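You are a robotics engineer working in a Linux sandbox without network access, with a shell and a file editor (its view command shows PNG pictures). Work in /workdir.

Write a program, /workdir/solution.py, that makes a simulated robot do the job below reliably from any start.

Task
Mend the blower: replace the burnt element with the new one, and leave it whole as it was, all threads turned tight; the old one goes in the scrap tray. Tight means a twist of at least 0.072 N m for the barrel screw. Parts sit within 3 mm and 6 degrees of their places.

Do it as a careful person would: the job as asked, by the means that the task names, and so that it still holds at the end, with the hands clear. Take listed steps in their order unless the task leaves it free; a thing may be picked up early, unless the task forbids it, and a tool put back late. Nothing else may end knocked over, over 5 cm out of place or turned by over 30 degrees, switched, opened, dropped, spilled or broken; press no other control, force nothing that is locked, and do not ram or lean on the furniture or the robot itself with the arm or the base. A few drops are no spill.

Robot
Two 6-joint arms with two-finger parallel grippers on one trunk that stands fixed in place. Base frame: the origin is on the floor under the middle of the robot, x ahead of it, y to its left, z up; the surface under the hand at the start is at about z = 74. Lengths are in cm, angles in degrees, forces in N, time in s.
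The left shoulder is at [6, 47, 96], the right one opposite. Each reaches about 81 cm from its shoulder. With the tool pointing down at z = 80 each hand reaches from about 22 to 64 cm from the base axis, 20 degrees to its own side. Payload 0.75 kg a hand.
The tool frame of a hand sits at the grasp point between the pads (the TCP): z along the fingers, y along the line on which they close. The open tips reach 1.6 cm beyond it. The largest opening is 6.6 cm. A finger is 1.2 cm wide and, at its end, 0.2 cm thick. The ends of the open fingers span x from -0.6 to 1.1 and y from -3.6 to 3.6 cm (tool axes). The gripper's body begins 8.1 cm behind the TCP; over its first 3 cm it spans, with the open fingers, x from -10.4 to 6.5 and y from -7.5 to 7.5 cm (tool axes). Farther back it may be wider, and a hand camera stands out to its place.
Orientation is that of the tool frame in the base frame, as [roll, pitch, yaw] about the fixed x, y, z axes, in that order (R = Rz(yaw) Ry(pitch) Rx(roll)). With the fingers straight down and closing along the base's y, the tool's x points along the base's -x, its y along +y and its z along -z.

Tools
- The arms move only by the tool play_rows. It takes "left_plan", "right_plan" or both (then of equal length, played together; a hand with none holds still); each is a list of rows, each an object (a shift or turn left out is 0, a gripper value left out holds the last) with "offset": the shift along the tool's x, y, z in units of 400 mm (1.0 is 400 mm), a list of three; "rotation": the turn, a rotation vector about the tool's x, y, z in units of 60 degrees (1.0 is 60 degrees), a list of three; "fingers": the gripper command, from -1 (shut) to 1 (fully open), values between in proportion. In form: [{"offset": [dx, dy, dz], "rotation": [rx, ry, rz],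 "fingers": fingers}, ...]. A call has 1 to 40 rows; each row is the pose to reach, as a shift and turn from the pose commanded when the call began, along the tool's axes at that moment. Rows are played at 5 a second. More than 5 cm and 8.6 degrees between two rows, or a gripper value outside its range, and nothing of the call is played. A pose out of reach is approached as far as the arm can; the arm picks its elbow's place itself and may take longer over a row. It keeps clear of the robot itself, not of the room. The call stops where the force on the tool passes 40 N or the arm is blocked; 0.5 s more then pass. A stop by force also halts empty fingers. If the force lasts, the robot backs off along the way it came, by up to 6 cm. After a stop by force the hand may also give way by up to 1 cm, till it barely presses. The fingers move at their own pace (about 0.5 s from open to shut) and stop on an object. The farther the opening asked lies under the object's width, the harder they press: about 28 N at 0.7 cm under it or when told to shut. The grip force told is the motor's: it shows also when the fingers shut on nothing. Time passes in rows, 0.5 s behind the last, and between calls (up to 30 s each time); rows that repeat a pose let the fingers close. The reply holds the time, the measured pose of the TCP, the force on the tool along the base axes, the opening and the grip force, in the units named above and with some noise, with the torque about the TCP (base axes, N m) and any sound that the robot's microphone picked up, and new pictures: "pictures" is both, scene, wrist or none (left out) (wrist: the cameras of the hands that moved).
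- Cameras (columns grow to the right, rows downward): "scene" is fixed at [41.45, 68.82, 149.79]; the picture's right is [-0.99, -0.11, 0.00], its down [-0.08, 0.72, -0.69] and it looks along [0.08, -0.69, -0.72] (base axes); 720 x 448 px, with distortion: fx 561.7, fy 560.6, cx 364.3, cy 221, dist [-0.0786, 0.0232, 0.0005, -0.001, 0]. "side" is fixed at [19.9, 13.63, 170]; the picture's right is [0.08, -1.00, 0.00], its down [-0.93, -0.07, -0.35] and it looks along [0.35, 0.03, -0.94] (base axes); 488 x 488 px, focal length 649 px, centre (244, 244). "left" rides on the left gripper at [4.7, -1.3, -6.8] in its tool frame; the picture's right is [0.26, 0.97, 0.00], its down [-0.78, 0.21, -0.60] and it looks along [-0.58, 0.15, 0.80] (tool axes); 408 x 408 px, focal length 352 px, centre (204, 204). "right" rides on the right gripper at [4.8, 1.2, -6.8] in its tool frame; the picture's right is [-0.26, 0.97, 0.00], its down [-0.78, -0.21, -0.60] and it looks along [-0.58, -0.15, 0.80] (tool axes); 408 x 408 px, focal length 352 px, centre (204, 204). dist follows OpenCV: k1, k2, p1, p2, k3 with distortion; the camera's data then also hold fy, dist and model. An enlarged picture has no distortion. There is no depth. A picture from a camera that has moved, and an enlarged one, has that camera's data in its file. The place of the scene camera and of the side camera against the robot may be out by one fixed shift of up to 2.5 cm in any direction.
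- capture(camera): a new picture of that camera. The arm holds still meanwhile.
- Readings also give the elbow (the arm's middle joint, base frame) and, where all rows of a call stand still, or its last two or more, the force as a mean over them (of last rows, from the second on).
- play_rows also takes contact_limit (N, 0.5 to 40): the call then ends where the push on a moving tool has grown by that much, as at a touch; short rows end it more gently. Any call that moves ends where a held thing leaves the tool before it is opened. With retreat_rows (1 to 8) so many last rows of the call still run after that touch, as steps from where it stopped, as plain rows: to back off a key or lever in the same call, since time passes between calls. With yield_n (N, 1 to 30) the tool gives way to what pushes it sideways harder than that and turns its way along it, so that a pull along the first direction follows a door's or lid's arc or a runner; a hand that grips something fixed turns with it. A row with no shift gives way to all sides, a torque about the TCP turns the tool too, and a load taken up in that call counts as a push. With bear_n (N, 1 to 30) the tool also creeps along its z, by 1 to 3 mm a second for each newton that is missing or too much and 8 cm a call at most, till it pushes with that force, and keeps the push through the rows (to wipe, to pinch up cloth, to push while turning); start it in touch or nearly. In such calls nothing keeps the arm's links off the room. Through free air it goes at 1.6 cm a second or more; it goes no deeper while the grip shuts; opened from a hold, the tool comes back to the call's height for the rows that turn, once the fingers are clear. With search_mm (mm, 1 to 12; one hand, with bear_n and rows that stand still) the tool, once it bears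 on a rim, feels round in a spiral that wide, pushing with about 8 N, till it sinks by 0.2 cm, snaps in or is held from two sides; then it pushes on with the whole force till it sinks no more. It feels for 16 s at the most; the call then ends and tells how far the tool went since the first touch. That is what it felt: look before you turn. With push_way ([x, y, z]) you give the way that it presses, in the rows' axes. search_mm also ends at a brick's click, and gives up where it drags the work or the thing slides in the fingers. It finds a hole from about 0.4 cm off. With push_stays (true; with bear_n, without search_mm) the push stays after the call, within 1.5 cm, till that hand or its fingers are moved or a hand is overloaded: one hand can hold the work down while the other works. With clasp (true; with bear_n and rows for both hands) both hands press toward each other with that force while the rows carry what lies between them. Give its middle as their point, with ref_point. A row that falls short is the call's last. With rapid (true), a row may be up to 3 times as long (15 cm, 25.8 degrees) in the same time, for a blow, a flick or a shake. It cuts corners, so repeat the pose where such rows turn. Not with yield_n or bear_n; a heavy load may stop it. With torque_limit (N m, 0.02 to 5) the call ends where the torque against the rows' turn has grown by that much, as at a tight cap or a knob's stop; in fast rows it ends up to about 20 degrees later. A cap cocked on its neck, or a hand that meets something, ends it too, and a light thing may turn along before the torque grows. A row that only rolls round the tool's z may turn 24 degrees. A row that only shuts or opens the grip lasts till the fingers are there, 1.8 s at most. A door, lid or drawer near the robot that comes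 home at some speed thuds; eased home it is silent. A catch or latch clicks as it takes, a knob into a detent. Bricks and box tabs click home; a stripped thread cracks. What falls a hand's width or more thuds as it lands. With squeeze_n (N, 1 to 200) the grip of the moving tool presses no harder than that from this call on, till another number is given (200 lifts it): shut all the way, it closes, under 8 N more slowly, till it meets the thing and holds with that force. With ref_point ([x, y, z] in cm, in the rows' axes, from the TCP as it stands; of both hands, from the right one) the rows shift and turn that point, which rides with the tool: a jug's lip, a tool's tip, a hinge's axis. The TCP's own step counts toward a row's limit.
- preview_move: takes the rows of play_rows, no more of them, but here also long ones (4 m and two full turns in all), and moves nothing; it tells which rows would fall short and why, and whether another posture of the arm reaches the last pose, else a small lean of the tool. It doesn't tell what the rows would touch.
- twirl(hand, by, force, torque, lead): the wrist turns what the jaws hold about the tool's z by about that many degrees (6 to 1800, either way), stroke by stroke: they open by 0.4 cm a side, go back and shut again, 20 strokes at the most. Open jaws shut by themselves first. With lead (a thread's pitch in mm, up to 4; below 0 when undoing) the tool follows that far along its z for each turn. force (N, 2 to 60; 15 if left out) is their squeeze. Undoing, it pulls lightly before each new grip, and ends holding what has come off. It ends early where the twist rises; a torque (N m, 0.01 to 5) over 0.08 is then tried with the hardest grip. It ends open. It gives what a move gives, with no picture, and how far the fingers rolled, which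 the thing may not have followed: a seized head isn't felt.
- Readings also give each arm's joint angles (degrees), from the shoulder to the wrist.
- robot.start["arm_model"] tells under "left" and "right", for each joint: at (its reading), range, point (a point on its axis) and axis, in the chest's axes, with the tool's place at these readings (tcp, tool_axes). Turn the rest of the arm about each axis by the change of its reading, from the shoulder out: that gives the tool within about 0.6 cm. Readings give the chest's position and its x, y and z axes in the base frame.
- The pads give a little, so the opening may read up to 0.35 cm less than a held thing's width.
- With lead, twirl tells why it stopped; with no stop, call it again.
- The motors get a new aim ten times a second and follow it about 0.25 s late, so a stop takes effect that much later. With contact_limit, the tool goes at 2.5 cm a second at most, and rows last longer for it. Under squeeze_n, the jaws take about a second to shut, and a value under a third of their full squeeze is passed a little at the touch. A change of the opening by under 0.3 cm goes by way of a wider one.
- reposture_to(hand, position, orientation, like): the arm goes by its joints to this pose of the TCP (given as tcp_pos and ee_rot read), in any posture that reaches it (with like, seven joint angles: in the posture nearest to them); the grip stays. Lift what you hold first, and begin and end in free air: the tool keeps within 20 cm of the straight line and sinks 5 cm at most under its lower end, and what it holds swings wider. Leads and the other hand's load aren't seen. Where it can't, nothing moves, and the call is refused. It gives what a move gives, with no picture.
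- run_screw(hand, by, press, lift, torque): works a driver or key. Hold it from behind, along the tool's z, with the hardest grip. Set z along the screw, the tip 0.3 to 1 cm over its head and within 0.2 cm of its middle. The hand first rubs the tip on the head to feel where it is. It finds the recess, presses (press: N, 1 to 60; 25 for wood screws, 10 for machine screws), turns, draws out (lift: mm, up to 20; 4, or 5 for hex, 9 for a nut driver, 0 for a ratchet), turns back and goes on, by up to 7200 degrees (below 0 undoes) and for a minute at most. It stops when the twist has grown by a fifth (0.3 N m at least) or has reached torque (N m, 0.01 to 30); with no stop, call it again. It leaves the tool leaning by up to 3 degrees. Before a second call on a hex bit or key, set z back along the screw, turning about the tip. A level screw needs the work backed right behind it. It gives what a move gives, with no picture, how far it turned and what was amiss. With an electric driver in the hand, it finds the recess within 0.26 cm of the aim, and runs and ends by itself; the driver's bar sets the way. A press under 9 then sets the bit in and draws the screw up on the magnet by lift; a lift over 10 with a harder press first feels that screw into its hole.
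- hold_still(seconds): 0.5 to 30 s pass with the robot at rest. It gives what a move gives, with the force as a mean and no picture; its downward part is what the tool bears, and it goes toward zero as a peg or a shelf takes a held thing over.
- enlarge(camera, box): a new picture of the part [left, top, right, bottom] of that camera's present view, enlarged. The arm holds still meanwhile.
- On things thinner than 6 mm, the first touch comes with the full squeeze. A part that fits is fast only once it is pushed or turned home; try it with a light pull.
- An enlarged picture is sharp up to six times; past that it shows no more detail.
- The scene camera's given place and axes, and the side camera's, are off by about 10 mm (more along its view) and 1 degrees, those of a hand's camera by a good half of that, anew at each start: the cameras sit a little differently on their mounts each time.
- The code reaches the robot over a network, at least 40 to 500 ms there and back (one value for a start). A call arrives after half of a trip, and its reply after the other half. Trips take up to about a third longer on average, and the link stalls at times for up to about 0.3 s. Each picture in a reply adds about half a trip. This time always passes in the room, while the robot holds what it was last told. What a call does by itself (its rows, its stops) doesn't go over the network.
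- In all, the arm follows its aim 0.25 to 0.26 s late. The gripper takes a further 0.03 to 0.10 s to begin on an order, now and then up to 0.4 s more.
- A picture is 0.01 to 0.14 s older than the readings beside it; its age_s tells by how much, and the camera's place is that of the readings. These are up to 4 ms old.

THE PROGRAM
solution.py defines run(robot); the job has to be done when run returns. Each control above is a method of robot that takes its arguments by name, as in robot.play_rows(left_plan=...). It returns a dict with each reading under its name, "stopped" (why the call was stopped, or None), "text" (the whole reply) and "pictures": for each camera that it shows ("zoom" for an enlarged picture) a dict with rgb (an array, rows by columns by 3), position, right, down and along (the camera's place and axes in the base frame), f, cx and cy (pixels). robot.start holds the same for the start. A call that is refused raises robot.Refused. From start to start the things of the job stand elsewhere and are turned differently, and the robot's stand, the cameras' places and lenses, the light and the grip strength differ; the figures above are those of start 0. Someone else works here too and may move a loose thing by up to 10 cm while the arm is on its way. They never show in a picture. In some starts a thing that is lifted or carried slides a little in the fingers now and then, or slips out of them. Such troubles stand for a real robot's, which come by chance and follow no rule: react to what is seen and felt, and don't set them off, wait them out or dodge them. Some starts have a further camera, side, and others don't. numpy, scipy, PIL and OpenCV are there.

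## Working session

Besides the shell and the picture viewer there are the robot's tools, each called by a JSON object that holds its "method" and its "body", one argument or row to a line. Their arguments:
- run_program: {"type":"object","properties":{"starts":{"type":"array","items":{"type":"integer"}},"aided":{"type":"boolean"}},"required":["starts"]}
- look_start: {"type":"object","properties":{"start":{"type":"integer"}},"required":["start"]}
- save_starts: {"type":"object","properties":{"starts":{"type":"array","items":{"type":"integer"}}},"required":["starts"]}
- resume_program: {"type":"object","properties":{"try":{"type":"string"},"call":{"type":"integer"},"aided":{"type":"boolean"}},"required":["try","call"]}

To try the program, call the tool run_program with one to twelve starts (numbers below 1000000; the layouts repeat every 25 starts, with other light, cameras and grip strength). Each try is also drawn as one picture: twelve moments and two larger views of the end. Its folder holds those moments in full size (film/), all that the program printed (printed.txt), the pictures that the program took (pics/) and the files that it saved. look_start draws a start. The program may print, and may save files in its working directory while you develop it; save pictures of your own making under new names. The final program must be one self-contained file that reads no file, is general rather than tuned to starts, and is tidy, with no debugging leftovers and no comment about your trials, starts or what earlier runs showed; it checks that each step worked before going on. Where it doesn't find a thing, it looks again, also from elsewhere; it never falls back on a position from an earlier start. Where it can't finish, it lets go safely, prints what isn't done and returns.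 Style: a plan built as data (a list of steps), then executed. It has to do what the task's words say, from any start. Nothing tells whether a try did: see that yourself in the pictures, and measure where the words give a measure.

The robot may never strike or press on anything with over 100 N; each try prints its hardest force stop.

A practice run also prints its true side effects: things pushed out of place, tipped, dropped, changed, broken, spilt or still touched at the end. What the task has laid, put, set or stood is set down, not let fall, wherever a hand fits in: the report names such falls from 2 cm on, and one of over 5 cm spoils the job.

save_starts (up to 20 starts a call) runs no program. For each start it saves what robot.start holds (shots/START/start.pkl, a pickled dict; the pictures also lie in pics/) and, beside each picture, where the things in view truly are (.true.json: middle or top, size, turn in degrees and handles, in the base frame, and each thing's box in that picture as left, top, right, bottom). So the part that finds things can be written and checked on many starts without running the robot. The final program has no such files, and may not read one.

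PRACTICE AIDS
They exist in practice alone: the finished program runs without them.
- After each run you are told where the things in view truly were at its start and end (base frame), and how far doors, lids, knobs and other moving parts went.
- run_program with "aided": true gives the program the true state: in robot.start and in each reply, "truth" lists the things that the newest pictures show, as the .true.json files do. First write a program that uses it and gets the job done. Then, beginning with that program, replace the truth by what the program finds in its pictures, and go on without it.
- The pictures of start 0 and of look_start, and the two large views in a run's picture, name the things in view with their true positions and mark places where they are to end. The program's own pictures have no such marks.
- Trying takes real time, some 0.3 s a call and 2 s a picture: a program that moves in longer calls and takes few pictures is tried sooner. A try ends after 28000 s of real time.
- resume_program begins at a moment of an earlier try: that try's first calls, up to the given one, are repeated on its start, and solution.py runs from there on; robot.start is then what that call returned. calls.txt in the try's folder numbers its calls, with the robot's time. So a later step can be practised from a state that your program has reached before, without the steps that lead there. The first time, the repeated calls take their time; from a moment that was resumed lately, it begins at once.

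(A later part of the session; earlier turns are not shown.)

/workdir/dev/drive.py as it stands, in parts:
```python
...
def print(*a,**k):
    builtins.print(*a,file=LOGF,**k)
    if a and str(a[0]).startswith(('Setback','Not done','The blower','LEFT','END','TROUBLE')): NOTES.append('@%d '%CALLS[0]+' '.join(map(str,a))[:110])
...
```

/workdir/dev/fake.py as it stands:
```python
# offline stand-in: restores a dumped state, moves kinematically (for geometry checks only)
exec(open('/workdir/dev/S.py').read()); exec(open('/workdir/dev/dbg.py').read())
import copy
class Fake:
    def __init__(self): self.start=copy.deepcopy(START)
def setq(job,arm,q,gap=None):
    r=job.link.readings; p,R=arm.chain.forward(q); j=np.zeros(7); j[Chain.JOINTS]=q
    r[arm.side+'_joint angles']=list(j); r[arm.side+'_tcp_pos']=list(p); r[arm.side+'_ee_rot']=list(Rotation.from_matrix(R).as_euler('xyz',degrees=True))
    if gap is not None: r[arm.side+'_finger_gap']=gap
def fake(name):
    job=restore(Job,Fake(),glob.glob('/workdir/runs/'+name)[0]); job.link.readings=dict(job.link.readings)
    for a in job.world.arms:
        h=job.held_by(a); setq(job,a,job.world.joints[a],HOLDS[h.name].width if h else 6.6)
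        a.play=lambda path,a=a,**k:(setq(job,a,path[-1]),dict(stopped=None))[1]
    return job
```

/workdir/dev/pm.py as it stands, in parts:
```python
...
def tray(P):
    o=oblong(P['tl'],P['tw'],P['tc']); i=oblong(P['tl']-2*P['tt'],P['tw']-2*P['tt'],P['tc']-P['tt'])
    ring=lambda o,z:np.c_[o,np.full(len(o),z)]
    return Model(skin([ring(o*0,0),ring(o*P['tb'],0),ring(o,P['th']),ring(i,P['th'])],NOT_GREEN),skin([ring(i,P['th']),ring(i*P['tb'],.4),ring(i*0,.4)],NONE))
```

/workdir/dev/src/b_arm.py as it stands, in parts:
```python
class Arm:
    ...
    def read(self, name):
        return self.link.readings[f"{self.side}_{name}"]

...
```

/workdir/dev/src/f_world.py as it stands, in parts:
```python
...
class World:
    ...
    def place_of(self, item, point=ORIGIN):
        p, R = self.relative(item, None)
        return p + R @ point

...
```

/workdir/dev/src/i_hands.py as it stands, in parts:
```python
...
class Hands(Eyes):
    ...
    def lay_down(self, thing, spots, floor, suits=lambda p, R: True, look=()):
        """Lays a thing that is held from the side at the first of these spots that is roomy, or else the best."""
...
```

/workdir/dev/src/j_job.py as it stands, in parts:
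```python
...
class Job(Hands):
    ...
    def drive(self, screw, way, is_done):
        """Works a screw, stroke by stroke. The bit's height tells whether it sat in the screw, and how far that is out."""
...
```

```bash
cd /workdir; cat dev/src/d_models.py dev/src/c_shapes.py dev/src/e_vision.py
```

```text
# ---------------------------------------------------------------- the kit

# The kit's own frame has x along the blower's handle. Each part of the stack has its origin at
# the middle of its foot, the blower at the middle of the plate on which the stack stands.
PLATE_HEIGHT = 9.5
SCREW_HOLES = vec(0, 3.1, 0), vec(0, -3.1, 0)
BAR_TOP = vec(-11.55, 17.05, 0.6)
BLOCKS = (6.53, -16.05), (-1.5, -16.05)
TRAY_FLOOR = 0.4
TABLE_HEIGHT = 74.9
MAT_EDGE = 15.45
FINGERTIP = 1.6
BEYOND_MAT = np.array([(21 + 0.6 * z, y, z) for y in range(-44, 45, 2) for z in range(0, 22, 2)], float)


def board_model():
    parts = [loft(oblong(33.9, 83.8), [(1, 0, GREEN), (0, 0)], NONE, (-1.5, 0), solid=False),
             loft(oblong(1.77, 6.8, 0.4), [(0, 0), (1, 0), (1, 0.6), (0, 0.6)], WARM, BAR_TOP[:2])]
    parts += [spot(0.225, BAR_TOP[:2] + (0, y), 0.6) for y in (-2.2, 2.2)]
    for x, y in BLOCKS:
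        parts.append(loft(oblong(3.2, 3.2, 0.4), [(0, 0), (1, 0), (1, 0.97), (0, 0.97)], WARM, (x, y)))
        parts += [spot(0.18, (x + hole, y), 0.97) for hole in (-0.6, 0.6)]
    return Model(*parts)


def blower_model():
    handle = loft(oblong(4.07, 3.39, 1.07), [(1, 4.2), (1, 12.88), (0.87, 13.64), (0.62, 13.97), (0, 13.97)], WARM)
    parts = [loft(oblong(12.95, 13.95, 0.34), [(0, -9.5), (1, -9.5), (1, -8.48), (0, -8.48)], NOT_GREEN),
             lathe([(4.5, -8.48), (4.5, -6.85), (3.84, -6.85)], NONE),
             lathe([(3.84, -6.85, WARM), (4.1, -5.52), (4.1, -1.19, COOL)], WARM),
             lathe([(4.1, -1.19), (4.1, 0), (0, 0)], ANY),
             placed(handle, turn([0, 90, 0]), vec(0, 0, -4.15)),
             loft(oblong(1.98, 1.05, 0.15), [(0, -1.94), (1, -1.94), (1, -1.54), (0, -1.54)], NOT_GREEN, (6.33, 0))]
    for side in (-1, 1):
        parts += [spot(0.255, (0, 3.1 * side), 0), spot(0.17, (0.6 * side, 0), 0)]
        parts += [lathe([(0, 0), (0.245, 0), (0.245, 0.18), (0.12, 0.33), (0, 0.33)], DARK, (1.4 * side, y))
                  for y in (-2.6, 2.6)]
    return Model(*parts)


def pins():
    return [lathe([(0, -0.9), (0.07, -0.87), (0.11, -0.78), (0.11, 0)], WARM, (x, 0)) for x in (-0.6, 0.6)]


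def element_model(tone, coil_tone, coil_radius, step_tone=NONE):
    return Model(lathe([(0, 0), (1.14, 0, step_tone), (1.155, 0.03), (1.155, 0.83, step_tone), (coil_radius, 0.84)],
                       [ANY, ANY, tone, tone, tone]),
                 lathe([(coil_radius, 0.83), (coil_radius, 4.59)], coil_tone),
                 lathe([(coil_radius, 4.58), (1.145, 4.59), (1.145, 5.04), (0.99, 5.2), (0, 5.2)], tone), *pins())


def element_sketch(tone, coil_tone, coil_radius):
    """An element, as long as it is not known at which end its pins are."""
    return Model(lathe([(0, 0), (1.07, 0), (1.15, 0.08), (1.15, 0.62)], tone),
                 lathe([(coil_radius, 0.62), (coil_radius, 4.58)], coil_tone),
                 lathe([(1.15, 4.58), (1.15, 5.12), (1.07, 5.2), (0, 5.2)], tone))


def sleeve_model():
    """The sleeve with the diffuser that sits on it."""
    return Model(lathe([(0, 0), (1.38, 0), (1.38, 5.77, COOL)], WARM),
                 lathe([(1.4, 5.77), (1.4, 6.64), (1.27, 6.8), (0, 6.8)], ANY), spot(0.14, (0, 0), 6.8))


def barrel_model():
    half = np.vstack([[1.96 * heading(angle)[:2] for angle in range(-56, 57, 8)],
                      [(1.09, 3.16), (0.61, 3.635), (-0.61, 3.635), (-1.09, 3.16)]])
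    flange = np.vstack([half, -half])
    return Model(lathe([(1.65, 0.35), (1.65, 7.3)], NONE), lathe([(1.44, 7.5), (1.44, 0)], NONE),
                 lathe([(1.65, 7.3), (1.65, 7.42), (1.57, 7.5), (1.44, 7.5, DARK)], ANY),
                 loft(flange, [(1, 0), (1, 0.38)], NONE), loft(flange, [(1, 0.38, PALE), (0.45, 0.38)], NONE),
                 *[lathe([(0.45, 0.39), (0.45, 0.8), (0, 0.8)], NONE, hole[:2]) for hole in SCREW_HOLES])


def guard_model():
    return Model(lathe([(3.75, 0), (4.1, 0), (4.1, 1.17), (2.2, 2.7), (2.155, 5.63), (1.985, 5.8), (1.69, 5.8),
                        (1.73, 2.65), (3.75, 1), (3.75, 0)], [DARK] * 6 + [NONE] * 4))


def nozzle_model():
    return Model(lathe([(0, 0), (1.4, 0), (1.4, 0.58), (1.647, 0.58), (1.647, 1.97), (0.74, 3.4), (0.75, 4.39),
                        (0.637, 4.4, DARK), (0, 4.4)], ANY))


def driver_model():
    """It stands on its tip. The shaft mirrors what is round it, so its outline is not used."""
    outline = np.sign(circle(32)) * np.abs(circle(32)) ** 0.77 * (0.953, 1)
    fins = [loft(circle(4) * size, [(0, 0), (0.3, 0.03), (0.82, 0.22), (1, 0.45), (1, 1.56)], DARK)
            for size in ((0.3, 0.065), (0.065, 0.3))]
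    return Model(*fins, lathe([(0, 1.56), (0.295, 1.56), (0.295, 10.29)], NONE),
                 loft(outline, [(0, 10.29), (0.94, 10.29), (1.19, 10.5), (1.295, 10.8), (1.29, 11.3), (1.195, 12.1),
                                (1.235, 12.69, COOL)], [ANY] * 3 + [WARM] * 4),
                 loft(outline, [(1.235, 12.69), (1.38, 13.5), (1.56, 14.7), (1.585, 16.2), (1.6, 18.77, WARM)], ANY),
                 loft(outline, [(1.6, 18.77), (1.595, 19.7), (1.275, 20.1), (0.95, 20.32), (0.7, 20.4), (0, 20.4)], WARM))


def tray_model():
    """Its walls alone."""
    outer, inner = oblong(12, 9, 0.72), oblong(11.5, 8.5, 0.5)
    rings = [np.c_[outline, np.full(len(outline), z)]
             for outline, z in ((0.94 * outer, 0), (outer, 2.8), (inner, 2.8), (0.94 * inner, TRAY_FLOOR))]
    return Model(skin(rings[:3], NOT_GREEN, {0: NOT_GREEN}), skin(rings[2:], NONE))


def hand_model(gap):
    """The two fingers and the gripper's body, in the tool's frame."""
    knuckle = vec([2.6, 0.6, -8.1], [2.6, 4.4, -8.1], [-3.75, 4.4, -8.1], [-3.75, 0.6, -8.1])
    middle = vec([1.397, 0.394, -2], [1.397, 1.78, -2], [-1.589, 1.78, -2], [-1.589, 0.354, -2])
    tip = vec([0.686, 0, 1.6], [0.686, 0.163, 1.6], [-0.309, 0.163, 1.6], [-0.309, 0, 1.6])
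    rail, bracket, camera = (6.4, 15, 0, -11.8, -8.1), (7.6, 5.6, -6.8, -15.5, -10), (3.8, 5.4, 4.8, -10, -5.6)
    parts = [loft(oblong(length, width), [(0, back), (1, back), (1, front), (0, front)], NONE, (x, 0))
             for length, width, x, back, front in (rail, bracket, camera)]
    parts.append(lathe([(0, -23), (4, -23), (4, -11.8)], NONE))
    for side in (1, -1):
        rings = ((np.array([knuckle, middle, tip, [tip.mean(axis=0)] * 4]) + Y * gap / 2) * (1, side, 1))[:, ::side]
        parts += [skin(rings[:2], NONE), skin(rings[1:], DARK)]
    return Model(*parts)


MODELS = {"board": board_model(), "blower": blower_model(),
          "burnt element": element_model(DARK, DARK, 1.08), "new element": element_model(PALE, RAGGED, 1.04, PALE),
          "sleeve": sleeve_model(), "barrel": barrel_model(), "guard": guard_model(), "nozzle": nozzle_model(),
          "driver": driver_model(), "tray": tray_model()}
PINS = Model(*pins())
SKETCHES = {"burnt element": element_sketch(DARK, DARK, 1.08), "new element": element_sketch(PALE, RAGGED, 1.04)}


# ---------------------------------------------------------------- shapes

# What sets a surface off from its surroundings: a mix of red, green and blue that is higher on it.
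# A ragged outline is pale, and serves to find a thing but not to measure its place.
ANY, PALE, RAGGED, DARK, WARM, COOL, GREEN, NOT_GREEN, NONE = range(9)
TONES = np.array([[0.58] * 3] * 3 + [[-0.58] * 3, [1, 0, -1], [-1, 0, 1], [-1, 1, 0], [1, -1, 0]], np.float32)


def circle(corners=48):
    angles = np.linspace(0, 2 * np.pi, corners, endpoint=False)
    return np.c_[np.cos(angles), np.sin(angles)]


def oblong(length, width, corner=0.01):
    """The outline of a rectangle with rounded corners."""
    angles = np.radians([[quarter + part for part in (0, 30, 60, 90)] for quarter in (0, 90, 180, 270)])
    centres = vec([1, 1], [-1, 1], [-1, -1], [1, -1]) * (vec(length, width) / 2 - corner)
    return (centres[:, None] + corner * np.dstack([np.cos(angles), np.sin(angles)])).reshape(-1, 2)


def skin(rings, tone, marks=(), solid=True):
    """The faces and edges of a surface through a stack of rings, listed from its foot to its top.

    The tone is that of its outline: one for all, or one for each ring. Marks name the rings that also
    show where they are not on the outline, each with the tone of what follows it.
    A solid surface hides what lies behind it.
    """
    rings, marks = np.asarray(rings, float), dict(marks)
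    count, corners = rings.shape[:2]
    tones = np.repeat(np.broadcast_to(tone, count), corners)
    beside = np.roll(rings, -1, axis=1)
    quads = np.stack([rings[:-1], beside[:-1], beside[1:], rings[1:]], axis=2).reshape(-1, 4, 3)
    face = np.arange(len(quads)).reshape(count - 1, corners)
    below, above = np.vstack([face[:1], face]), np.vstack([face, face[-1:]])
    onward = np.gradient((rings + beside) / 2, axis=0)
    return {"quads": quads, "solid": np.full(len(quads), solid), "dark": tones[:len(quads)] == DARK,
            "ends": np.vstack([np.stack([rings, beside], 2).reshape(-1, 2, 3), quads[:, [0, 3]]]),
            "faces": np.vstack([np.c_[below.ravel(), above.ravel()],
                                np.c_[np.roll(face, 1, axis=1).ravel(), face.ravel()]]),
            "onward": np.vstack([onward.reshape(-1, 3), np.zeros((len(quads), 3))]),
            "mark": np.r_[np.repeat([marks.get(k, NONE) for k in range(count)], corners),
                          np.full(len(quads), NONE)],
            "tone": np.r_[tones, tones[:len(quads)]]}


def loft(outline, profile, tone, at=(0, 0), solid=True):
    """A surface made of one outline at several sizes: the profile lists (scale, z) or (scale, z, mark)."""
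    rings = [np.c_[outline * level[0] + at, np.full(len(outline), level[1])] for level in profile]
    return skin(rings, tone, {k: level[2] for k, level in enumerate(profile) if len(level) > 2}, solid)


def lathe(profile, tone, at=(0, 0), solid=True):
    return loft(circle(48 if max(level[0] for level in profile) > 0.6 else 16), profile, tone, at, solid)


def spot(radius, at, z):
    """A dark hole in a level face."""
    return lathe([(radius, z, DARK), (0, z)], NONE, at, solid=False)


def placed(part, R, at):
    return {**part, "quads": part["quads"] @ R.T + at, "ends": part["ends"] @ R.T + at, "onward": part["onward"] @ R.T}


class Model:
    """The surfaces of one rigid thing."""

    def __init__(self, *skins):
        first = np.cumsum([0] + [len(part["quads"]) for part in skins])
        self.faces = np.vstack([part["faces"] + shift for part, shift in zip(skins, first)])
        self.quads, self.solid, self.dark, self.ends, self.onward, self.mark, self.tone = (
            np.concatenate([part[key] for part in skins])
            for key in ("quads", "solid", "dark", "ends", "onward", "mark", "tone"))
        self.normals = unit(np.cross(self.quads[:, 2] - self.quads[:, 0], self.quads[:, 3] - self.quads[:, 1]))
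        self.top = self.quads[..., 2].max()
        self.middle = Z * self.top / 2

    def cloud(self):
        """Points all over the surface; closer together on small faces and near the origin."""
        points = []
        for a, b, c, d in self.quads[self.solid]:
            spacing = np.clip(0.1 * min(map(norm, (a, b, c, d, c - a))), 0.3, 1)
            u = np.linspace(0, 1, int(max(norm(b - a), norm(c - d)) / spacing) + 2)[:, None, None]
            v = np.linspace(0, 1, int(max(norm(d - a), norm(c - b)) / spacing) + 2)[:, None]
            points.append(((a + u * (b - a)) * (1 - v) + (d + u * (c - d)) * v).reshape(-1, 3))
        points = np.vstack(points)
        return points[np.unique(np.round(points / 0.3), axis=0, return_index=True)[1]]

    def facing(self, eye):
        return np.sum(self.normals * (eye - self.quads[:, 0]), axis=1) > 0

    def edges(self, eye):
        """The edges that show from this point: their ends, the way out across them and their tone."""
        front = self.facing(eye)[self.faces]
        outline = front[:, 0] != front[:, 1]
        tone = np.where(outline, self.tone, np.where(front[:, 0], self.mark, NONE))
        outward = np.where(outline[:, None], self.normals[self.faces].sum(axis=1), -self.onward)
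        shown = (tone != NONE) & (np.linalg.norm(self.ends[:, 1] - self.ends[:, 0], axis=1) > 1e-3)
        return self.ends[shown], outward[shown], tone[shown]


def hidden(points, quads, margin=0.12):
    """Which points, seen from the origin, lie behind one of these faces (which face the origin)."""
    if not len(quads) or not len(points):
        return np.zeros(len(points), bool)
    rays = unit(points).astype(np.float32)
    sides = np.cross(quads, np.roll(quads, -1, axis=1)).astype(np.float32)
    inside = np.ones((len(rays), len(quads)), bool)
    for k in range(4):
        inside &= rays @ sides[:, k].T <= 0
    ray, face = np.nonzero(inside)
    normals = np.cross(quads[face, 2] - quads[face, 0], quads[face, 3] - quads[face, 1])
    slope = np.minimum(np.sum(normals * rays[ray], axis=1), -1e-9)
    depth = np.sum(normals * quads[face, 0], axis=1) / slope
    behind = (depth > 0) & (depth < np.linalg.norm(points[ray], axis=1) - margin)
    return np.bincount(ray[behind], minlength=len(points)) > 0


# ---------------------------------------------------------------- pictures

# The faces that may hide something. A dark edge does not show before a hand, either.
Screen = collections.namedtuple("Screen", "things hands")
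NO_SCREEN = Screen(np.zeros((0, 4, 3)), np.zeros((0, 4, 3)))


class View:
    """One picture, and the fitting of a model's edges to it. Poses are in the camera's frame."""

    def __init__(self, picture):
        self.rgb = picture["rgb"].astype(np.float32)
        self.f = picture["f"]
        self.centre = vec(picture["cx"], picture["cy"]) - 0.5
        self.size = vec(*self.rgb.shape[1::-1])
        self.random = np.random.default_rng(0)
        self.slope_maps = {}

    def project(self, points):
        return self.centre + self.f * points[..., :2] / np.maximum(points[..., 2:], 0.5)

    def ray(self, pixels):
        flat = (np.asarray(pixels, float) - self.centre) / self.f
        return unit(np.concatenate([flat, np.ones(flat.shape[:-1] + (1,))], axis=-1))

    def within(self, pixels, border=0):
        return np.all((pixels > border) & (pixels < self.size - 1 - border), axis=-1)

    def colours(self, pixels):
        flat = pixels.reshape(len(pixels), -1, 2).astype(np.float32)
        found = cv2.remap(self.rgb, flat, None, cv2.INTER_LINEAR, borderMode=cv2.BORDER_REPLICATE)
        return found.reshape(pixels.shape[:-1] + (3,))

    def patch(self, p, R, half):
        """The brightness on a square round the origin of a frame's xy plane, as if seen from straight above."""
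        x, y = np.meshgrid(*[np.arange(-half, half + 0.01, 0.04)] * 2)
        return self.colours(self.project(np.dstack([x, y, 0 * x]) @ R.T + p)).mean(axis=2)

    def trace(self, model, p, R, screen, border=3, most=500):
        """Points along the model's visible edges: in its own frame, with their normals and tones."""
        eye = -R.T @ p
        ends, outward, tone = model.edges(eye)
        seen = ends @ R.T + p
        span = np.linalg.norm(seen[:, 1] - seen[:, 0], axis=1)
        pieces = np.ceil(span / 0.5).astype(int)
        edge = np.repeat(np.arange(len(ends)), pieces)
        rank = np.arange(len(edge)) - np.repeat(np.cumsum(pieces) - pieces, pieces)
        shares = (rank[:, None] + [0, 1]) / pieces[edge, None]
        parts = ends[edge, :1] + shares[..., None] * (ends[edge, 1:] - ends[edge, :1])
        seen = parts @ R.T + p
        pixels = self.project(seen)
        way = pixels[:, 1] - pixels[:, 0]
        length = np.linalg.norm(way, axis=1) * (seen[..., 2].min(axis=1) > 3.5)
        length *= self.within(pixels[:, 0], -20) | self.within(pixels[:, 1], -20)
        run = np.r_[0, np.cumsum(length)]
        stations = np.arange(1, run[-1], max(2.5, run[-1] / most))
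        part = np.searchsorted(run, stations) - 1
        share = ((stations - run[part]) / length[part])[:, None]
        local = parts[part, 0] * (1 - share) + parts[part, 1] * share
        points = local @ R.T + p
        normals = unit(way[part, ::-1] * [1, -1])
        out = self.project(points + 0.01 * unit(outward[edge[part]]) @ R.T) - self.project(points)
        normals *= np.where(np.sum(normals * out, axis=1) < 0, -1, 1)[:, None]
        front = model.solid & model.facing(eye)
        own = model.quads[front] @ R.T + p
        keep = self.within(self.project(points), border) & ~hidden(points, own)
        aside = np.c_[normals, np.zeros(len(points))] * points[:, 2:] * 3.5 / self.f
        for side in (-1, 1):
            keep[keep] = ~hidden((points + side * aside)[keep], np.concatenate(screen), 0.25)
        tones = tone[edge[part]]
        dim = keep & np.isin(tones, (ANY, DARK, NOT_GREEN))
        keep[dim] = ~(hidden(50 * (points + aside / 2)[dim], np.concatenate([screen.hands, own[model.dark[front]]]))
                      | hidden(50 * (points - aside)[dim], screen.hands))
        return local[keep], normals[keep], tones[keep]

    def shifts(self, points, pivot):
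        """How the points' pixels move with a shift of the model and a turn about the pivot."""
        x, y, z = points.T
        lens = self.f / z[:, None, None] * np.stack([np.c_[z / z, 0 * z, -x / z], np.c_[0 * z, z / z, -y / z]], 1)
        return np.concatenate([lens, np.radians(np.cross((points - pivot)[:, None], lens))], axis=2)

    def slopes(self, blur):
        if blur not in self.slope_maps:
            soft = cv2.GaussianBlur(self.rgb, (0, 0), blur) @ TONES.T
            self.slope_maps[blur] = np.stack(np.gradient(soft, axis=(1, 0)), axis=-1) * blur / 7
        return self.slope_maps[blur]

    def agreement(self, pixels, normals, tones, blur):
        """How well each of many placings of the same edge points lies on edges of the picture."""
        column, row = np.moveaxis(np.clip(pixels + 0.5, 0, self.size - 1).astype(int), -1, 0)
        slope = self.slopes(blur)[row, column, tones]
        across = -np.sum(slope * normals, axis=-1)
        askew = np.abs(slope[..., 0] * normals[..., 1] - slope[..., 1] * normals[..., 0])
        strength = np.maximum(np.where(tones == ANY, 0.7 * np.abs(across), across) - 0.6 * askew, 0)
        return np.mean(strength / (1 + strength) * self.within(pixels), axis=-1)

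    def search(self, model, p, R, spread, screen):
        """The shift and turn, among those that the spread allows, at which the model agrees best."""
        local, normals, tones = self.trace(model, p, R, screen, border=-20, most=220)
        if len(local) < 15:
            return np.zeros(6)
        points = local @ R.T + p
        root = np.linalg.cholesky(spread)
        J = self.shifts(points, p) @ root
        _, reach, modes = np.linalg.svd(J.reshape(-1, 6) / np.sqrt(len(points)), full_matrices=False)
        if reach[0] < 1:
            return np.zeros(6)
        J = (J @ modes.T).reshape(-1, 6).astype(np.float32)
        pixels = self.project(points).astype(np.float32)
        count = int(np.clip(60 * np.prod(np.maximum(reach / 2.5, 1)), 400, 6000))
        trials = 1.3 * self.random.standard_normal((count, 6))
        for blur in (3, 3, 2, 2, 1, 1) if reach[0] > 4 else (2, 1, 1):
            placed = pixels + (trials.astype(np.float32) @ J.T).reshape(len(trials), -1, 2)
            score = self.agreement(placed, normals, tones, blur) - 0.002 * np.sum(trials ** 2, axis=1)
            best = trials[np.argsort(-score)[:30]]
            steps = np.minimum(0.9 * blur / np.maximum(reach, 1e-6), 0.5)
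            trials = np.vstack([best, np.repeat(best, 20, axis=0) + steps * self.random.standard_normal((600, 6))])
        return root @ modes.T @ best[0]

    def scan(self, model, places, R):
        """How well the model agrees with the picture at each of these places, turned as given."""
        seen = self.within(self.project(places), 8) & (places[:, 2] > 3)
        scores = np.zeros(len(places))
        if not seen.any():
            return scores
        cells = (self.project(places) // 110) @ (1, 100)
        for cell in np.unique(cells[seen]):
            group = seen & (cells == cell)
            local, normals, tones = self.trace(model, places[group].mean(axis=0), R, NO_SCREEN, -500, 110)
            if len(local) >= 15:
                pixels = self.project((places[group, None] + local @ R.T).astype(np.float32))
                scores[group] = self.agreement(pixels, normals, tones, 3)
        return scores

    def likeness(self, model, p, R, screen):
        """How well a model that is mostly in view agrees with the picture."""
        local, normals, tones = self.trace(model, p, R, screen)
        if len(local) < 15 + 0.55 * len(self.trace(model, p, R, NO_SCREEN, -500)[0]):
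            return 0
        return self.agreement(self.project(local @ R.T + p), normals, tones, 2)

    def nearest_edges(self, pixels, normals, tones, reach):
        """How far along its normal each point's edge lies, and how strong it is."""
        steps = np.arange(-reach - 2, reach + 2.01, 0.5)
        line = pixels[:, None] + steps[:, None] * normals[:, None]
        tangents = normals[:, None, ::-1] * [1, -1]
        profile = sum(self.colours(line + k * tangents) for k in (-1, 0, 1)) / 3
        kernel = vec(1, 2.6, 3, 1.9, 0, -1.9, -3, -2.6, -1) / 19.7
        fall = np.lib.stride_tricks.sliding_window_view(profile, 9, axis=1) @ kernel
        steps = steps[4:-4]
        strength = np.where((tones == ANY)[:, None], np.linalg.norm(fall, axis=2),
                            np.einsum("nkc,nc->nk", fall, TONES[tones]))
        strength = np.where((tones == PALE)[:, None], np.maximum(strength, -0.5 * strength), strength)
        before, peak, after = strength[:, :-2], strength[:, 1:-1], strength[:, 2:]
        merit = np.sqrt(np.clip(peak, 0, 40)) * np.exp(-(steps[1:-1] / reach) ** 2)
        merit *= (peak >= before) & (peak > after)
        best = np.arange(len(pixels)), merit.argmax(axis=1)
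        bend = np.minimum(before[best] - 2 * peak[best] + after[best], -1e-6)
        return steps[1:-1][best[1]] + 0.25 * (before[best] - after[best]) / bend, peak[best] * (merit[best] > 0)

    def fit(self, model, p, R, spread, screen):
        """Fits a model that is expected at this pose, give or take the spread (a covariance).

        Returns its shift and turn, their covariance, the share of its edges found, and their number.
        """
        change, prior = self.search(model, p, R, spread, screen), np.linalg.inv(spread)
        for reach, retrace in ((5, True), (4, False), (3, True), (2.5, False), (2, False)):
            at, axes = p + change[:3], turn(change[3:]) @ R
            if retrace:
                traced = self.trace(model, at, axes, screen)
                local, normals, tones = (part[traced[2] != RAGGED] for part in traced)
                if len(local) < 15:
                    return np.zeros(6), spread, 0.0, 0
            points = local @ axes.T + at
            noise = np.hypot(0.45, 0.012 * self.f / points[:, 2])
            miss, strength = self.nearest_edges(self.project(points), normals, tones, reach + np.median(noise))
            J = np.einsum("ni,nij->nj", normals, self.shifts(points, at))
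            miss, start = np.where(strength > 0, miss, 99), change
            for _ in range(4):
                left = (miss - J @ (change - start)) / noise
                trust = np.clip((strength - 1.5) / 6, 0, 1) / (1 + (left / (0.6 * reach)) ** 2) ** 2
                weight = trust / noise ** 2 * min(0.35, 60 / len(points))
                information = prior + (J.T * weight) @ J
                change = np.linalg.solve(information, (J.T * weight) @ (miss + J @ start))
        found = (np.abs(left) < 2) & (strength > 3)
        return change, np.linalg.inv(information), float(found.mean()), len(points)
```

```bash
cd /workdir; cat > /tmp/t.py <<'E'
exec(open('/workdir/dev/fake.py').read())
job=fake('079_start102/c785.pkl'); w=job.world; t=w['burnt element']; tray=w['tray']
print(t.parent and getattr(t.parent,'side',None), w.place_of(tray))
job.set_down=lambda thing,p,R,floor,look: print('set_down',p,R[:,2])
spots = [(tray.p + tray.R @ (x, y, 0)) * (1, 1, 0) for y in (0, -0.9, 0.9) for x in (0, -1.2, 1.2, -2.4, 2.4)]
t0=time.time(); job.lay_down(t,spots,TRAY_FLOOR); print(time.time()-t0, tray.p)
E
python3 /tmp/t.py; cat > dev/build.sh <<'E'
cat /workdir/dev/src/[a-y]_*.py > /workdir/solution.py
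E
cat > dev/stub.sh <<'E'
echo "exec(open('/workdir/dev/S.py').read()); exec(open('/workdir/dev/dbg.py').read()); exec(open('/workdir/dev/drive.py').read())" > /workdir/solution.py
E
```

```text
right [58.6  -4.12 74.84]
set_down [  7.14 -22.35   1.55] [ 0.71 -0.71  0.  ]
1.765134334564209 [  7.69 -23.44   0.08]
```

{"method": "run_program", "body": {
  "starts": [126,131,133,134,135,137,138,139,141,143,145,146],
  "aided": true
}}

```text
start 126: the program ran to its end; ended at 1776 s after 1188 calls; force stops 0; side effects: none; picture: runs/080_start126/film.png
truly, at the start (base frame, cm): steel barrel middle [50.5, 19.0, 88.1], turned -90.0 degrees; heat guard middle [50.5, 19.0, 87.3], turned -90.0 degrees; new element middle [45.4, 9.4, 76.0], turned 97.0 degrees; nozzle middle [50.5, 19.0, 93.5], turned -90.0 degrees; scrap tray top [56.0, -11.0, 75.3], turned -90.0 degrees; cross screwdriver middle [39.0, -5.0, 76.4], turned 90.0 degrees; hand blower middle [54.2, 19.0, 79.8], turned -90.0 degrees; blower kit board middle [49.0, 19.0, 74.9], turned -90.0 degrees; scrap tray middle [56.0, -11.0, 76.3], turned -90.0 degrees
truly, at the end (base frame, cm): steel barrel middle [50.8, 18.9, 88.1], turned -90.0 degrees; heat guard middle [50.8, 18.9, 87.3], turned -90.0 degrees; new element middle [50.8, 18.9, 86.6], turned 87.0 degrees; barrel screw middle [50.8, 15.8, 84.4], turned 49.0 degrees; nozzle middle [50.8, 18.9, 93.5], turned -88.0 degrees; burnt element middle [56.6, -11.2, 76.5], turned 0.0 degrees; scrap tray top [56.0, -11.0, 75.3], turned -90.0 degrees; hand blower middle [54.5, 18.9, 79.8], turned -90.0 degrees; blower kit board middle [49.1, 19.0, 74.9], turned -90.0 degrees; cross screwdriver middle [39.3, -4.9, 76.4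], turned 88.0 degrees; scrap tray middle [56.0, -11.0, 76.3], turned -90.0 degrees
@1188 The blower is mended.
@1188 END call 1188 real 2534 wall 21:41:57 cpu 184 cwd /workdir/runs/080_start126 MB 223 {'play_rows': [870.0, 2000

start 131: the program ran to its end; ended at 1512 s after 1186 calls; force stops 0; side effects: none; picture: runs/080_start131/film.png
truly, at the start (base frame, cm): steel barrel middle [40.5, 19.0, 88.1], turned -90.0 degrees; heat guard middle [40.5, 19.0, 87.3], turned -90.0 degrees; new element middle [39.2, -2.9, 76.0], turned 19.0 degrees; nozzle middle [40.5, 19.0, 93.5], turned -90.0 degrees; scrap tray top [46.0, -11.0, 75.3], turned -90.0 degrees; cross screwdriver middle [29.0, -5.0, 76.4], turned 90.0 degrees; scrap tray middle [46.0, -11.0, 76.3], turned -90.0 degrees; hand blower middle [44.2, 19.0, 79.8], turned -90.0 degrees; blower kit board middle [39.0, 19.0, 74.9], turned -90.0 degrees; blower leaflet middle [71.0, 16.7, 87.3], turned -97.0 degrees
truly, at the end (base frame, cm): steel barrel middle [40.7, 18.8, 88.1], turned -90.0 degrees; heat guard middle [40.7, 18.8, 87.3], turned -90.0 degrees; new element middle [40.7, 18.9, 86.6], turned 93.0 degrees; barrel screw middle [40.7, 15.8, 84.4], turned 50.0 degrees; nozzle middle [40.7, 18.8, 93.5], turned -89.0 degrees; burnt element middle [45.9, -11.6, 76.4], turned 1.0 degrees; scrap tray top [46.1, -11.0, 75.3], turned -90.0 degrees; hand blower middle [44.4, 18.9, 79.8], turned -90.0 degrees; blower kit board middle [39.0, 19.0, 74.9], turned -90.0 degrees; cross screwdriver middle [29.2, -4.9, 76.4], turned 90.0 degrees; scrap tray middle [46.1, -11.0, 76.3], turned -90.0 degrees
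@1186 The blower is mended.
@1186 END call 1186 real 2168 wall 21:37:02 cpu 179 cwd /workdir/runs/080_start131 MB 222 {'play_rows': [883.0, 1712

start 133: the program ran to its end; ended at 1673 s after 1316 calls; force stops 0; side effects: none; picture: runs/080_start133/film.png
truly, at the start (base frame, cm): steel barrel middle [45.5, 9.0, 88.1], turned -90.0 degrees; heat guard middle [45.5, 9.0, 87.3], turned -90.0 degrees; new element middle [56.6, -13.9, 76.0], turned 81.0 degrees; nozzle middle [45.5, 9.0, 93.5], turned -90.0 degrees; scrap tray top [46.7, -15.0, 75.3], turned 169.0 degrees; cross screwdriver middle [34.0, -15.0, 76.4], turned 90.0 degrees; scrap tray middle [46.7, -15.0, 76.3], turned 169.0 degrees; hand blower middle [49.3, 9.0, 79.8], turned -90.0 degrees; blower kit board middle [44.0, 9.0, 74.9], turned -90.0 degrees; white probe lead middle [59.0, 76.9, 74.3]; red heater lead middle [59.0, 67.0, 74.3]
truly, at the end (base frame, cm): ceramic diffuser middle [45.8, 8.7, 90.4], turned -90.0 degrees; steel barrel middle [45.8, 8.6, 88.1], turned -89.0 degrees; heat guard middle [45.9, 8.6, 87.3], turned -90.0 degrees; new element middle [45.8, 8.7, 86.6], turned 90.0 degrees; barrel screw middle [45.8, 5.6, 84.4], turned -132.0 degrees; nozzle middle [45.8, 8.6, 93.5], turned -90.0 degrees; burnt element middle [46.3, -14.6, 76.4], turned -102.0 degrees; scrap tray top [46.8, -15.1, 75.3], turned 169.0 degrees; cross screwdriver middle [34.2, -14.9, 76.4], turned 90.0 degrees; scrap tray middle [46.8, -15.1, 76.3], turned 169.0 degrees; hand blower middle [49.5, 8.7, 79.8], turned -90.0 degrees; blower kit board middle [44.1, 8.9, 74.9], turned -90.0 degrees
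@1316 The blower is mended.
@1316 END call 1316 real 2359 wall 21:40:25 cpu 187 cwd /workdir/runs/080_start133 MB 221 {'play_rows': [982.0, 1872

start 134: the program ran to its end; ended at 2139 s after 1326 calls; force stops 0; side effects: none; picture: runs/080_start134/film.png
truly, at the start (base frame, cm): steel barrel middle [45.5, 9.0, 88.1], turned -90.0 degrees; heat guard middle [45.5, 9.0, 87.3], turned -90.0 degrees; new element middle [49.0, 21.1, 76.0], turned 28.0 degrees; nozzle middle [45.5, 9.0, 93.5], turned -90.0 degrees; scrap tray top [51.0, -21.0, 75.3], turned -90.0 degrees; hand blower middle [49.2, 9.0, 79.8], turned -90.0 degrees; blower kit board middle [44.0, 9.0, 74.9], turned -90.0 degrees; cross screwdriver middle [34.0, -15.0, 76.4], turned 90.0 degrees; scrap tray middle [51.0, -21.0, 76.3], turned -90.0 degrees
truly, at the end (base frame, cm): ceramic diffuser middle [45.7, 8.8, 90.4], turned -94.0 degrees; steel barrel middle [45.8, 8.7, 88.1], turned -89.0 degrees; heat guard middle [45.8, 8.7, 87.3], turned -90.0 degrees; new element middle [45.7, 8.8, 86.6], turned 92.0 degrees; barrel screw middle [45.7, 5.7, 84.4], turned -21.0 degrees; nozzle middle [45.8, 8.7, 93.5], turned -90.0 degrees; burnt element middle [50.9, -21.4, 76.5], turned 0.0 degrees; scrap tray top [51.1, -21.1, 75.3], turned -90.0 degrees; cross screwdriver middle [34.3, -14.7, 76.4], turned 90.0 degrees; scrap tray middle [51.1, -21.1, 76.3], turned -90.0 degrees; hand blower middle [49.5, 8.8, 79.8], turned -90.0 degrees; blower kit board middle [44.1, 8.9, 74.9], turned -90.0 degrees
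@1326 The blower is mended.
@1326 END call 1326 real 2710 wall 21:47:42 cpu 181 cwd /workdir/runs/080_start134 MB 215 {'play_rows': [992.0, 2163

start 135: the program ran to its end; ended at 1273 s after 785 calls; force stops 0; side effects: none; picture: runs/080_start135/film.png
truly, at the start (base frame, cm): steel barrel middle [40.5, 14.0, 88.1], turned -90.0 degrees; heat guard middle [40.5, 14.0, 87.3], turned -90.0 degrees; new element middle [52.7, 3.9, 76.0], turned 155.0 degrees; nozzle middle [40.5, 14.0, 93.5], turned -90.0 degrees; scrap tray top [46.0, -16.0, 75.3], turned -90.0 degrees; cross screwdriver middle [29.0, -10.0, 76.4], turned 90.0 degrees; hand blower middle [44.3, 14.0, 79.8], turned -90.0 degrees; blower kit board middle [39.0, 14.0, 74.9], turned -90.0 degrees; scrap tray middle [46.0, -16.0, 76.3], turned -90.0 degrees
truly, at the end (base frame, cm): ceramic diffuser middle [40.6, 13.9, 90.4], turned -90.0 degrees; steel barrel middle [40.6, 13.9, 88.1], turned -90.0 degrees; heat guard middle [40.6, 44.0, 77.8], turned -90.0 degrees; new element middle [52.6, 3.9, 76.1], turned 155.0 degrees; barrel screw middle [40.5, 17.0, 84.9], turned -82.0 degrees; barrel screw middle [40.5, 10.8, 84.9], turned 16.0 degrees; nozzle middle [50.5, 50.0, 77.1], turned -99.0 degrees; scrap tray top [46.0, -16.0, 75.3], turned -90.0 degrees; cross screwdriver middle [28.4, 38.3, 76.5], turned 71.0 degrees; hand blower middle [44.3, 13.9, 79.8], turned -90.0 degrees; blower kit board middle [39.0, 14.0, 74.9], turned -90.0 degrees; scrap tray middle [46.0, -16.0, 76.3], turned -90.0 degrees
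@604 Setback in 'put back driver': the right camera does not show the driver
@616 Setback in 'put back driver': the right camera does not show the driver
@628 Setback in 'put back driver': the right camera does not show the driver
@640 Setback in 'put back driver': the right camera does not show the driver
...
@753 Setback in 'put away left': the right camera does not show the driver
@766 Setback in 'put away left': the right camera does not show the driver
@785 Not done: put back driver; take off barrel; take off sleeve; scrap burnt element; put on new element; put on s
@785 END call 785 real 1785 wall 21:29:16 cpu 119 cwd /workdir/runs/080_start135 MB 214 {'play_rows': [593.0, 1439.

start 137: the program ran to its end; ended at 2214 s after 1300 calls; force stops 0; side effects: none; picture: runs/080_start137/film.png
truly, at the start (base frame, cm): steel barrel middle [40.5, 19.0, 88.1], turned -90.0 degrees; heat guard middle [40.5, 19.0, 87.3], turned -90.0 degrees; new element middle [33.9, 1.4, 76.0], turned -83.0 degrees; nozzle middle [40.5, 19.0, 93.5], turned -90.0 degrees; scrap tray top [46.0, -11.0, 75.3], turned -90.0 degrees; cross screwdriver middle [29.0, -5.0, 76.4], turned 90.0 degrees; scrap tray middle [46.0, -11.0, 76.3], turned -90.0 degrees; hand blower middle [44.3, 19.0, 79.8], turned -90.0 degrees; blower kit board middle [39.0, 19.0, 74.9], turned -90.0 degrees; blower leaflet middle [68.8, 17.7, 87.3], turned -95.0 degrees
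truly, at the end (base frame, cm): ceramic diffuser middle [40.6, 18.8, 90.4], turned -101.0 degrees; steel barrel middle [40.7, 18.8, 88.1], turned -90.0 degrees; heat guard middle [40.8, 18.8, 87.3], turned -90.0 degrees; new element middle [40.7, 18.9, 86.6], turned 87.0 degrees; barrel screw middle [40.6, 15.8, 84.4], turned 82.0 degrees; nozzle middle [40.7, 18.8, 93.5], turned -89.0 degrees; burnt element middle [46.0, -11.4, 76.5], turned 0.0 degrees; scrap tray top [46.1, -11.0, 75.3], turned -90.0 degrees; hand blower middle [44.4, 18.9, 79.8], turned -90.0 degrees; blower kit board middle [39.1, 19.0, 74.9], turned -90.0 degrees; cross screwdriver middle [29.1, -5.1, 76.4], turned 89.0 degrees; scrap tray middle [46.1, -11.0, 76.3], turned -90.0 degrees
@830 Setback in 'put on barrel': the barrel does not go home
@1300 The blower is mended.
@1300 END call 1300 real 2907 wall 21:50:39 cpu 190 cwd /workdir/runs/080_start137 MB 228 {'play_rows': [950.0, 2260

start 138: the program ran to its end; ended at 1801 s after 1493 calls; force stops 0; side effects: none; picture: runs/080_start138/film.png
truly, at the start (base frame, cm): steel barrel middle [50.5, 14.0, 88.1], turned -90.0 degrees; heat guard middle [50.5, 14.0, 87.3], turned -90.0 degrees; new element middle [46.2, 3.0, 76.0], turned 36.0 degrees; nozzle middle [50.5, 14.0, 93.5], turned -90.0 degrees; scrap tray top [54.6, -10.4, 75.3], turned -95.0 degrees; cross screwdriver middle [39.0, -10.0, 76.4], turned 90.0 degrees; hand blower middle [54.3, 14.0, 79.8], turned -90.0 degrees; blower kit board middle [49.0, 14.0, 74.9], turned -90.0 degrees; scrap tray middle [54.6, -10.4, 76.3], turned -95.0 degrees
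truly, at the end (base frame, cm): steel barrel middle [50.7, 13.8, 88.1], turned -90.0 degrees; heat guard middle [50.7, 13.9, 87.3], turned -90.0 degrees; new element middle [50.7, 13.9, 86.6], turned -92.0 degrees; barrel screw middle [50.7, 10.8, 84.4], turned -43.0 degrees; nozzle middle [50.7, 13.8, 93.5], turned -91.0 degrees; burnt element middle [55.0, -10.7, 76.5], turned 0.0 degrees; scrap tray top [54.7, -10.4, 75.3], turned -95.0 degrees; cross screwdriver middle [39.3, -9.8, 76.4], turned 88.0 degrees; hand blower middle [54.5, 13.9, 79.8], turned -90.0 degrees; blower kit board middle [49.1, 14.0, 74.9], turned -90.0 degrees; scrap tray middle [54.7, -10.4, 76.3], turned -95.0 degrees
@1462 Setback in 'clear hands': there is no free way for the left hand
@1468 Setback in 'clear hands': there is no free way for the left hand
@1474 Setback in 'clear hands': there is no free way for the left hand
@1480 Setback in 'clear hands': there is no free way for the left hand
@1493 The blower is mended.
@1493 END call 1493 real 2613 wall 21:44:08 cpu 227 cwd /workdir/runs/080_start138 MB 220 {'play_rows': [1119.0, 207

start 139: the program ran to its end; ended at 1535 s after 1270 calls; force stops 0; side effects: none; picture: runs/080_start139/film.png
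truly, at the start (base frame, cm): ceramic diffuser middle [40.5, 14.0, 90.4], turned -90.0 degrees; steel barrel middle [40.5, 14.0, 88.1], turned -90.0 degrees; heat guard middle [40.5, 14.0, 87.3], turned -90.0 degrees; new element middle [50.7, -0.6, 76.0], turned 13.0 degrees; nozzle middle [40.5, 14.0, 93.5], turned -90.0 degrees; scrap tray top [45.0, -11.6, 75.3], turned -84.0 degrees; cross screwdriver middle [29.0, -10.0, 76.4], turned 90.0 degrees; hand blower middle [44.3, 14.0, 79.8], turned -90.0 degrees; scrap tray middle [45.0, -11.6, 76.3], turned -84.0 degrees; blower kit board middle [39.0, 14.0, 74.9], turned -90.0 degrees
truly, at the end (base frame, cm): ceramic diffuser middle [40.6, 13.8, 90.4], turned -82.0 degrees; steel barrel middle [40.6, 13.8, 88.1], turned -89.0 degrees; heat guard middle [40.7, 13.8, 87.3], turned -90.0 degrees; new element middle [40.6, 13.9, 86.6], turned 90.0 degrees; barrel screw middle [40.6, 10.8, 84.4], turned 55.0 degrees; nozzle middle [40.6, 13.8, 93.5], turned -89.0 degrees; burnt element middle [44.3, -12.1, 76.4], turned 1.0 degrees; scrap tray top [45.0, -11.6, 75.3], turned -84.0 degrees; hand blower middle [44.4, 13.9, 79.8], turned -90.0 degrees; cross screwdriver middle [29.2, -9.9, 76.4], turned 89.0 degrees; blower kit board middle [39.0, 14.0, 74.9], turned -90.0 degrees; scrap tray middle [45.0, -11.6, 76.3], turned -84.0 degrees
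@1270 The blower is mended.
@1270 END call 1270 real 2304 wall 21:38:08 cpu 206 cwd /workdir/runs/080_start139 MB 218 {'play_rows': [927.0, 1825

start 141: the program ran to its end; ended at 1922 s after 1221 calls; force stops 0; side effects: none; picture: runs/080_start141/film.png
truly, at the start (base frame, cm): steel barrel middle [40.5, 9.0, 88.1], turned -90.0 degrees; heat guard middle [40.5, 9.0, 87.3], turned -90.0 degrees; new element middle [51.7, -4.8, 76.0], turned 123.0 degrees; nozzle middle [40.5, 9.0, 93.5], turned -90.0 degrees; scrap tray top [43.0, -15.6, 75.3], turned -169.0 degrees; cross screwdriver middle [29.0, -15.0, 76.4], turned 90.0 degrees; scrap tray middle [43.0, -15.6, 76.3], turned -169.0 degrees; hand blower middle [44.3, 9.0, 79.8], turned -90.0 degrees; blower kit board middle [39.0, 9.0, 74.9], turned -90.0 degrees; blower leaflet middle [70.2, 1.5, 87.3], turned -89.0 degrees
truly, at the end (base frame, cm): mica sleeve middle [40.7, 8.8, 87.3], turned -97.0 degrees; ceramic diffuser middle [40.7, 8.8, 90.4], turned -97.0 degrees; steel barrel middle [40.7, 8.8, 88.1], turned -90.0 degrees; heat guard middle [40.7, 8.8, 87.3], turned -90.0 degrees; new element middle [40.7, 8.8, 86.6], turned 93.0 degrees; barrel screw middle [40.7, 5.7, 84.4], turned 144.0 degrees; nozzle middle [40.7, 8.8, 93.6], turned -88.0 degrees; burnt element middle [43.0, -16.1, 76.5], turned -74.0 degrees; scrap tray top [43.1, -15.5, 75.3], turned -170.0 degrees; cross screwdriver middle [29.2, -14.8, 76.4], turned 90.0 degrees; hand blower middle [44.4, 8.8, 79.8], turned -90.0 degrees; scrap tray middle [43.1, -15.5, 76.3], turned -170.0 degrees; blower kit board middle [39.1, 8.9, 74.9], turned -90.0 degrees
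@780 Setback in 'tighten 0': the left camera does not show the driver
@1221 The blower is mended.
@1221 END call 1221 real 2618 wall 21:44:23 cpu 190 cwd /workdir/runs/080_start141 MB 226 {'play_rows': [897.0, 2040

start 143: the program ran to its end; ended at 1643 s after 1347 calls; force stops 0; side effects: none; picture: runs/080_start143/film.png
truly, at the start (base frame, cm): steel barrel middle [45.5, 14.0, 88.1], turned -90.0 degrees; heat guard middle [45.5, 14.0, 87.3], turned -90.0 degrees; new element middle [49.3, 2.7, 76.0], turned 150.0 degrees; nozzle middle [45.5, 14.0, 93.5], turned -90.0 degrees; scrap tray top [51.0, -16.0, 75.3], turned -90.0 degrees; hand blower middle [49.3, 14.0, 79.8], turned -90.0 degrees; cross screwdriver middle [34.0, -10.0, 76.4], turned 90.0 degrees; blower kit board middle [44.0, 14.0, 74.9], turned -90.0 degrees; scrap tray middle [51.0, -16.0, 76.3], turned -90.0 degrees
truly, at the end (base frame, cm): mica sleeve middle [45.7, 13.9, 87.3], turned -85.0 degrees; ceramic diffuser middle [45.7, 13.9, 90.4], turned -85.0 degrees; steel barrel middle [45.7, 13.9, 88.1], turned -90.0 degrees; heat guard middle [45.8, 13.9, 87.3], turned -91.0 degrees; new element middle [45.7, 13.9, 86.6], turned 88.0 degrees; barrel screw middle [45.7, 10.8, 84.4], turned 154.0 degrees; nozzle middle [45.7, 13.9, 93.5], turned -90.0 degrees; burnt element middle [51.2, -16.4, 76.5], turned 0.0 degrees; scrap tray top [51.1, -16.0, 75.3], turned -90.0 degrees; hand blower middle [49.4, 13.9, 79.8], turned -90.0 degrees; cross screwdriver middle [33.9, -9.9, 76.4], turned 90.0 degrees; blower kit board middle [44.1, 14.0, 74.9], turned -90.0 degrees; scrap tray middle [51.1, -16.0, 76.3], turned -90.0 degrees
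@1347 The blower is mended.
@1347 END call 1347 real 2429 wall 21:42:59 cpu 206 cwd /workdir/runs/080_start143 MB 232 {'play_rows': [991.0, 1929

start 145: the program ran to its end; ended at 1612 s after 1107 calls; force stops 0; side effects: none; picture: runs/080_start145/film.png
truly, at the start (base frame, cm): steel barrel middle [40.5, 14.0, 88.1], turned -90.0 degrees; heat guard middle [40.5, 14.0, 87.3], turned -90.0 degrees; new element middle [52.4, 1.7, 76.0], turned 65.0 degrees; nozzle middle [40.5, 14.0, 93.5], turned -90.0 degrees; scrap tray top [46.0, -16.0, 75.3], turned -90.0 degrees; hand blower middle [44.3, 14.0, 79.8], turned -90.0 degrees; cross screwdriver middle [29.0, -10.0, 76.4], turned 90.0 degrees; blower kit board middle [39.0, 14.0, 74.9], turned -90.0 degrees; scrap tray middle [46.0, -16.0, 76.3], turned -90.0 degrees
truly, at the end (base frame, cm): steel barrel middle [40.7, 13.8, 88.1], turned -90.0 degrees; heat guard middle [40.8, 13.8, 87.3], turned -90.0 degrees; new element middle [40.7, 13.8, 86.6], turned 92.0 degrees; barrel screw middle [40.7, 10.7, 84.4], turned 46.0 degrees; nozzle middle [40.7, 13.8, 93.5], turned -90.0 degrees; burnt element middle [46.4, -16.5, 76.5], turned 0.0 degrees; scrap tray top [46.0, -16.1, 75.3], turned -90.0 degrees; hand blower middle [44.5, 13.8, 79.8], turned -90.0 degrees; cross screwdriver middle [29.3, -10.0, 76.4], turned 89.0 degrees; blower kit board middle [39.1, 13.9, 74.9], turned -90.0 degrees; scrap tray middle [46.0, -16.1, 76.3], turned -90.0 degrees
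@1107 The blower is mended.
@1107 END call 1107 real 2286 wall 21:40:34 cpu 184 cwd /workdir/runs/080_start145 MB 222 {'play_rows': [791.0, 1780

start 146: the program ran to its end; ended at 1912 s after 1408 calls; force stops 0; side effects: none; picture: runs/080_start146/film.png
truly, at the start (base frame, cm): steel barrel middle [40.5, 19.0, 88.1], turned -90.0 degrees; heat guard middle [40.5, 19.0, 87.3], turned -90.0 degrees; new element middle [33.7, 29.0, 76.0], turned 153.0 degrees; nozzle middle [40.5, 19.0, 93.5], turned -90.0 degrees; scrap tray top [46.0, -11.0, 75.3], turned -90.0 degrees; cross screwdriver middle [29.0, -5.0, 76.4], turned 90.0 degrees; hand blower middle [44.3, 19.0, 79.8], turned -90.0 degrees; scrap tray middle [46.0, -11.0, 76.3], turned -90.0 degrees; blower kit board middle [39.0, 19.0, 74.9], turned -90.0 degrees; blower leaflet middle [68.6, 12.4, 87.3], turned -88.0 degrees
truly, at the end (base frame, cm): ceramic diffuser middle [40.6, 18.8, 90.4], turned -95.0 degrees; steel barrel middle [40.6, 18.8, 88.1], turned -89.0 degrees; heat guard middle [50.5, 49.1, 77.8], turned -90.0 degrees; new element middle [40.6, 18.9, 86.6], turned 92.0 degrees; barrel screw middle [40.6, 22.0, 84.4], turned -13.0 degrees; barrel screw middle [40.6, 15.8, 84.4], turned -30.0 degrees; nozzle middle [40.4, 55.0, 77.1], turned -90.0 degrees; burnt element middle [46.2, -11.3, 76.5], turned 1.0 degrees; scrap tray top [46.0, -11.1, 75.3], turned -90.0 degrees; hand blower middle [44.4, 18.9, 79.8], turned -90.0 degrees; cross screwdriver middle [26.5, -17.2, 76.4], turned -119.0 degrees; blower kit board middle [39.1, 19.0, 74.9], turned -90.0 degrees; scrap tray middle [46.0, -11.1, 76.3], turned -90.0 degrees
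@1084 Setback in 'tighten 1': the right camera does not show the driver
@1096 Setback in 'tighten 1': the right camera does not show the driver
@1108 Setback in 'tighten 1': the right camera does not show the driver
@1120 Setback in 'tighten 1': the right camera does not show the driver
...
@1353 Setback in 'put away left': the right camera does not show the driver
@1366 Setback in 'put away left': the right camera does not show the driver
@1408 Not done: put back driver; put on guard; put on nozzle; clear hands
@1408 END call 1408 real 2774 wall 21:45:59 cpu 247 cwd /workdir/runs/080_start146 MB 215 {'play_rows': [1032.0, 218
```

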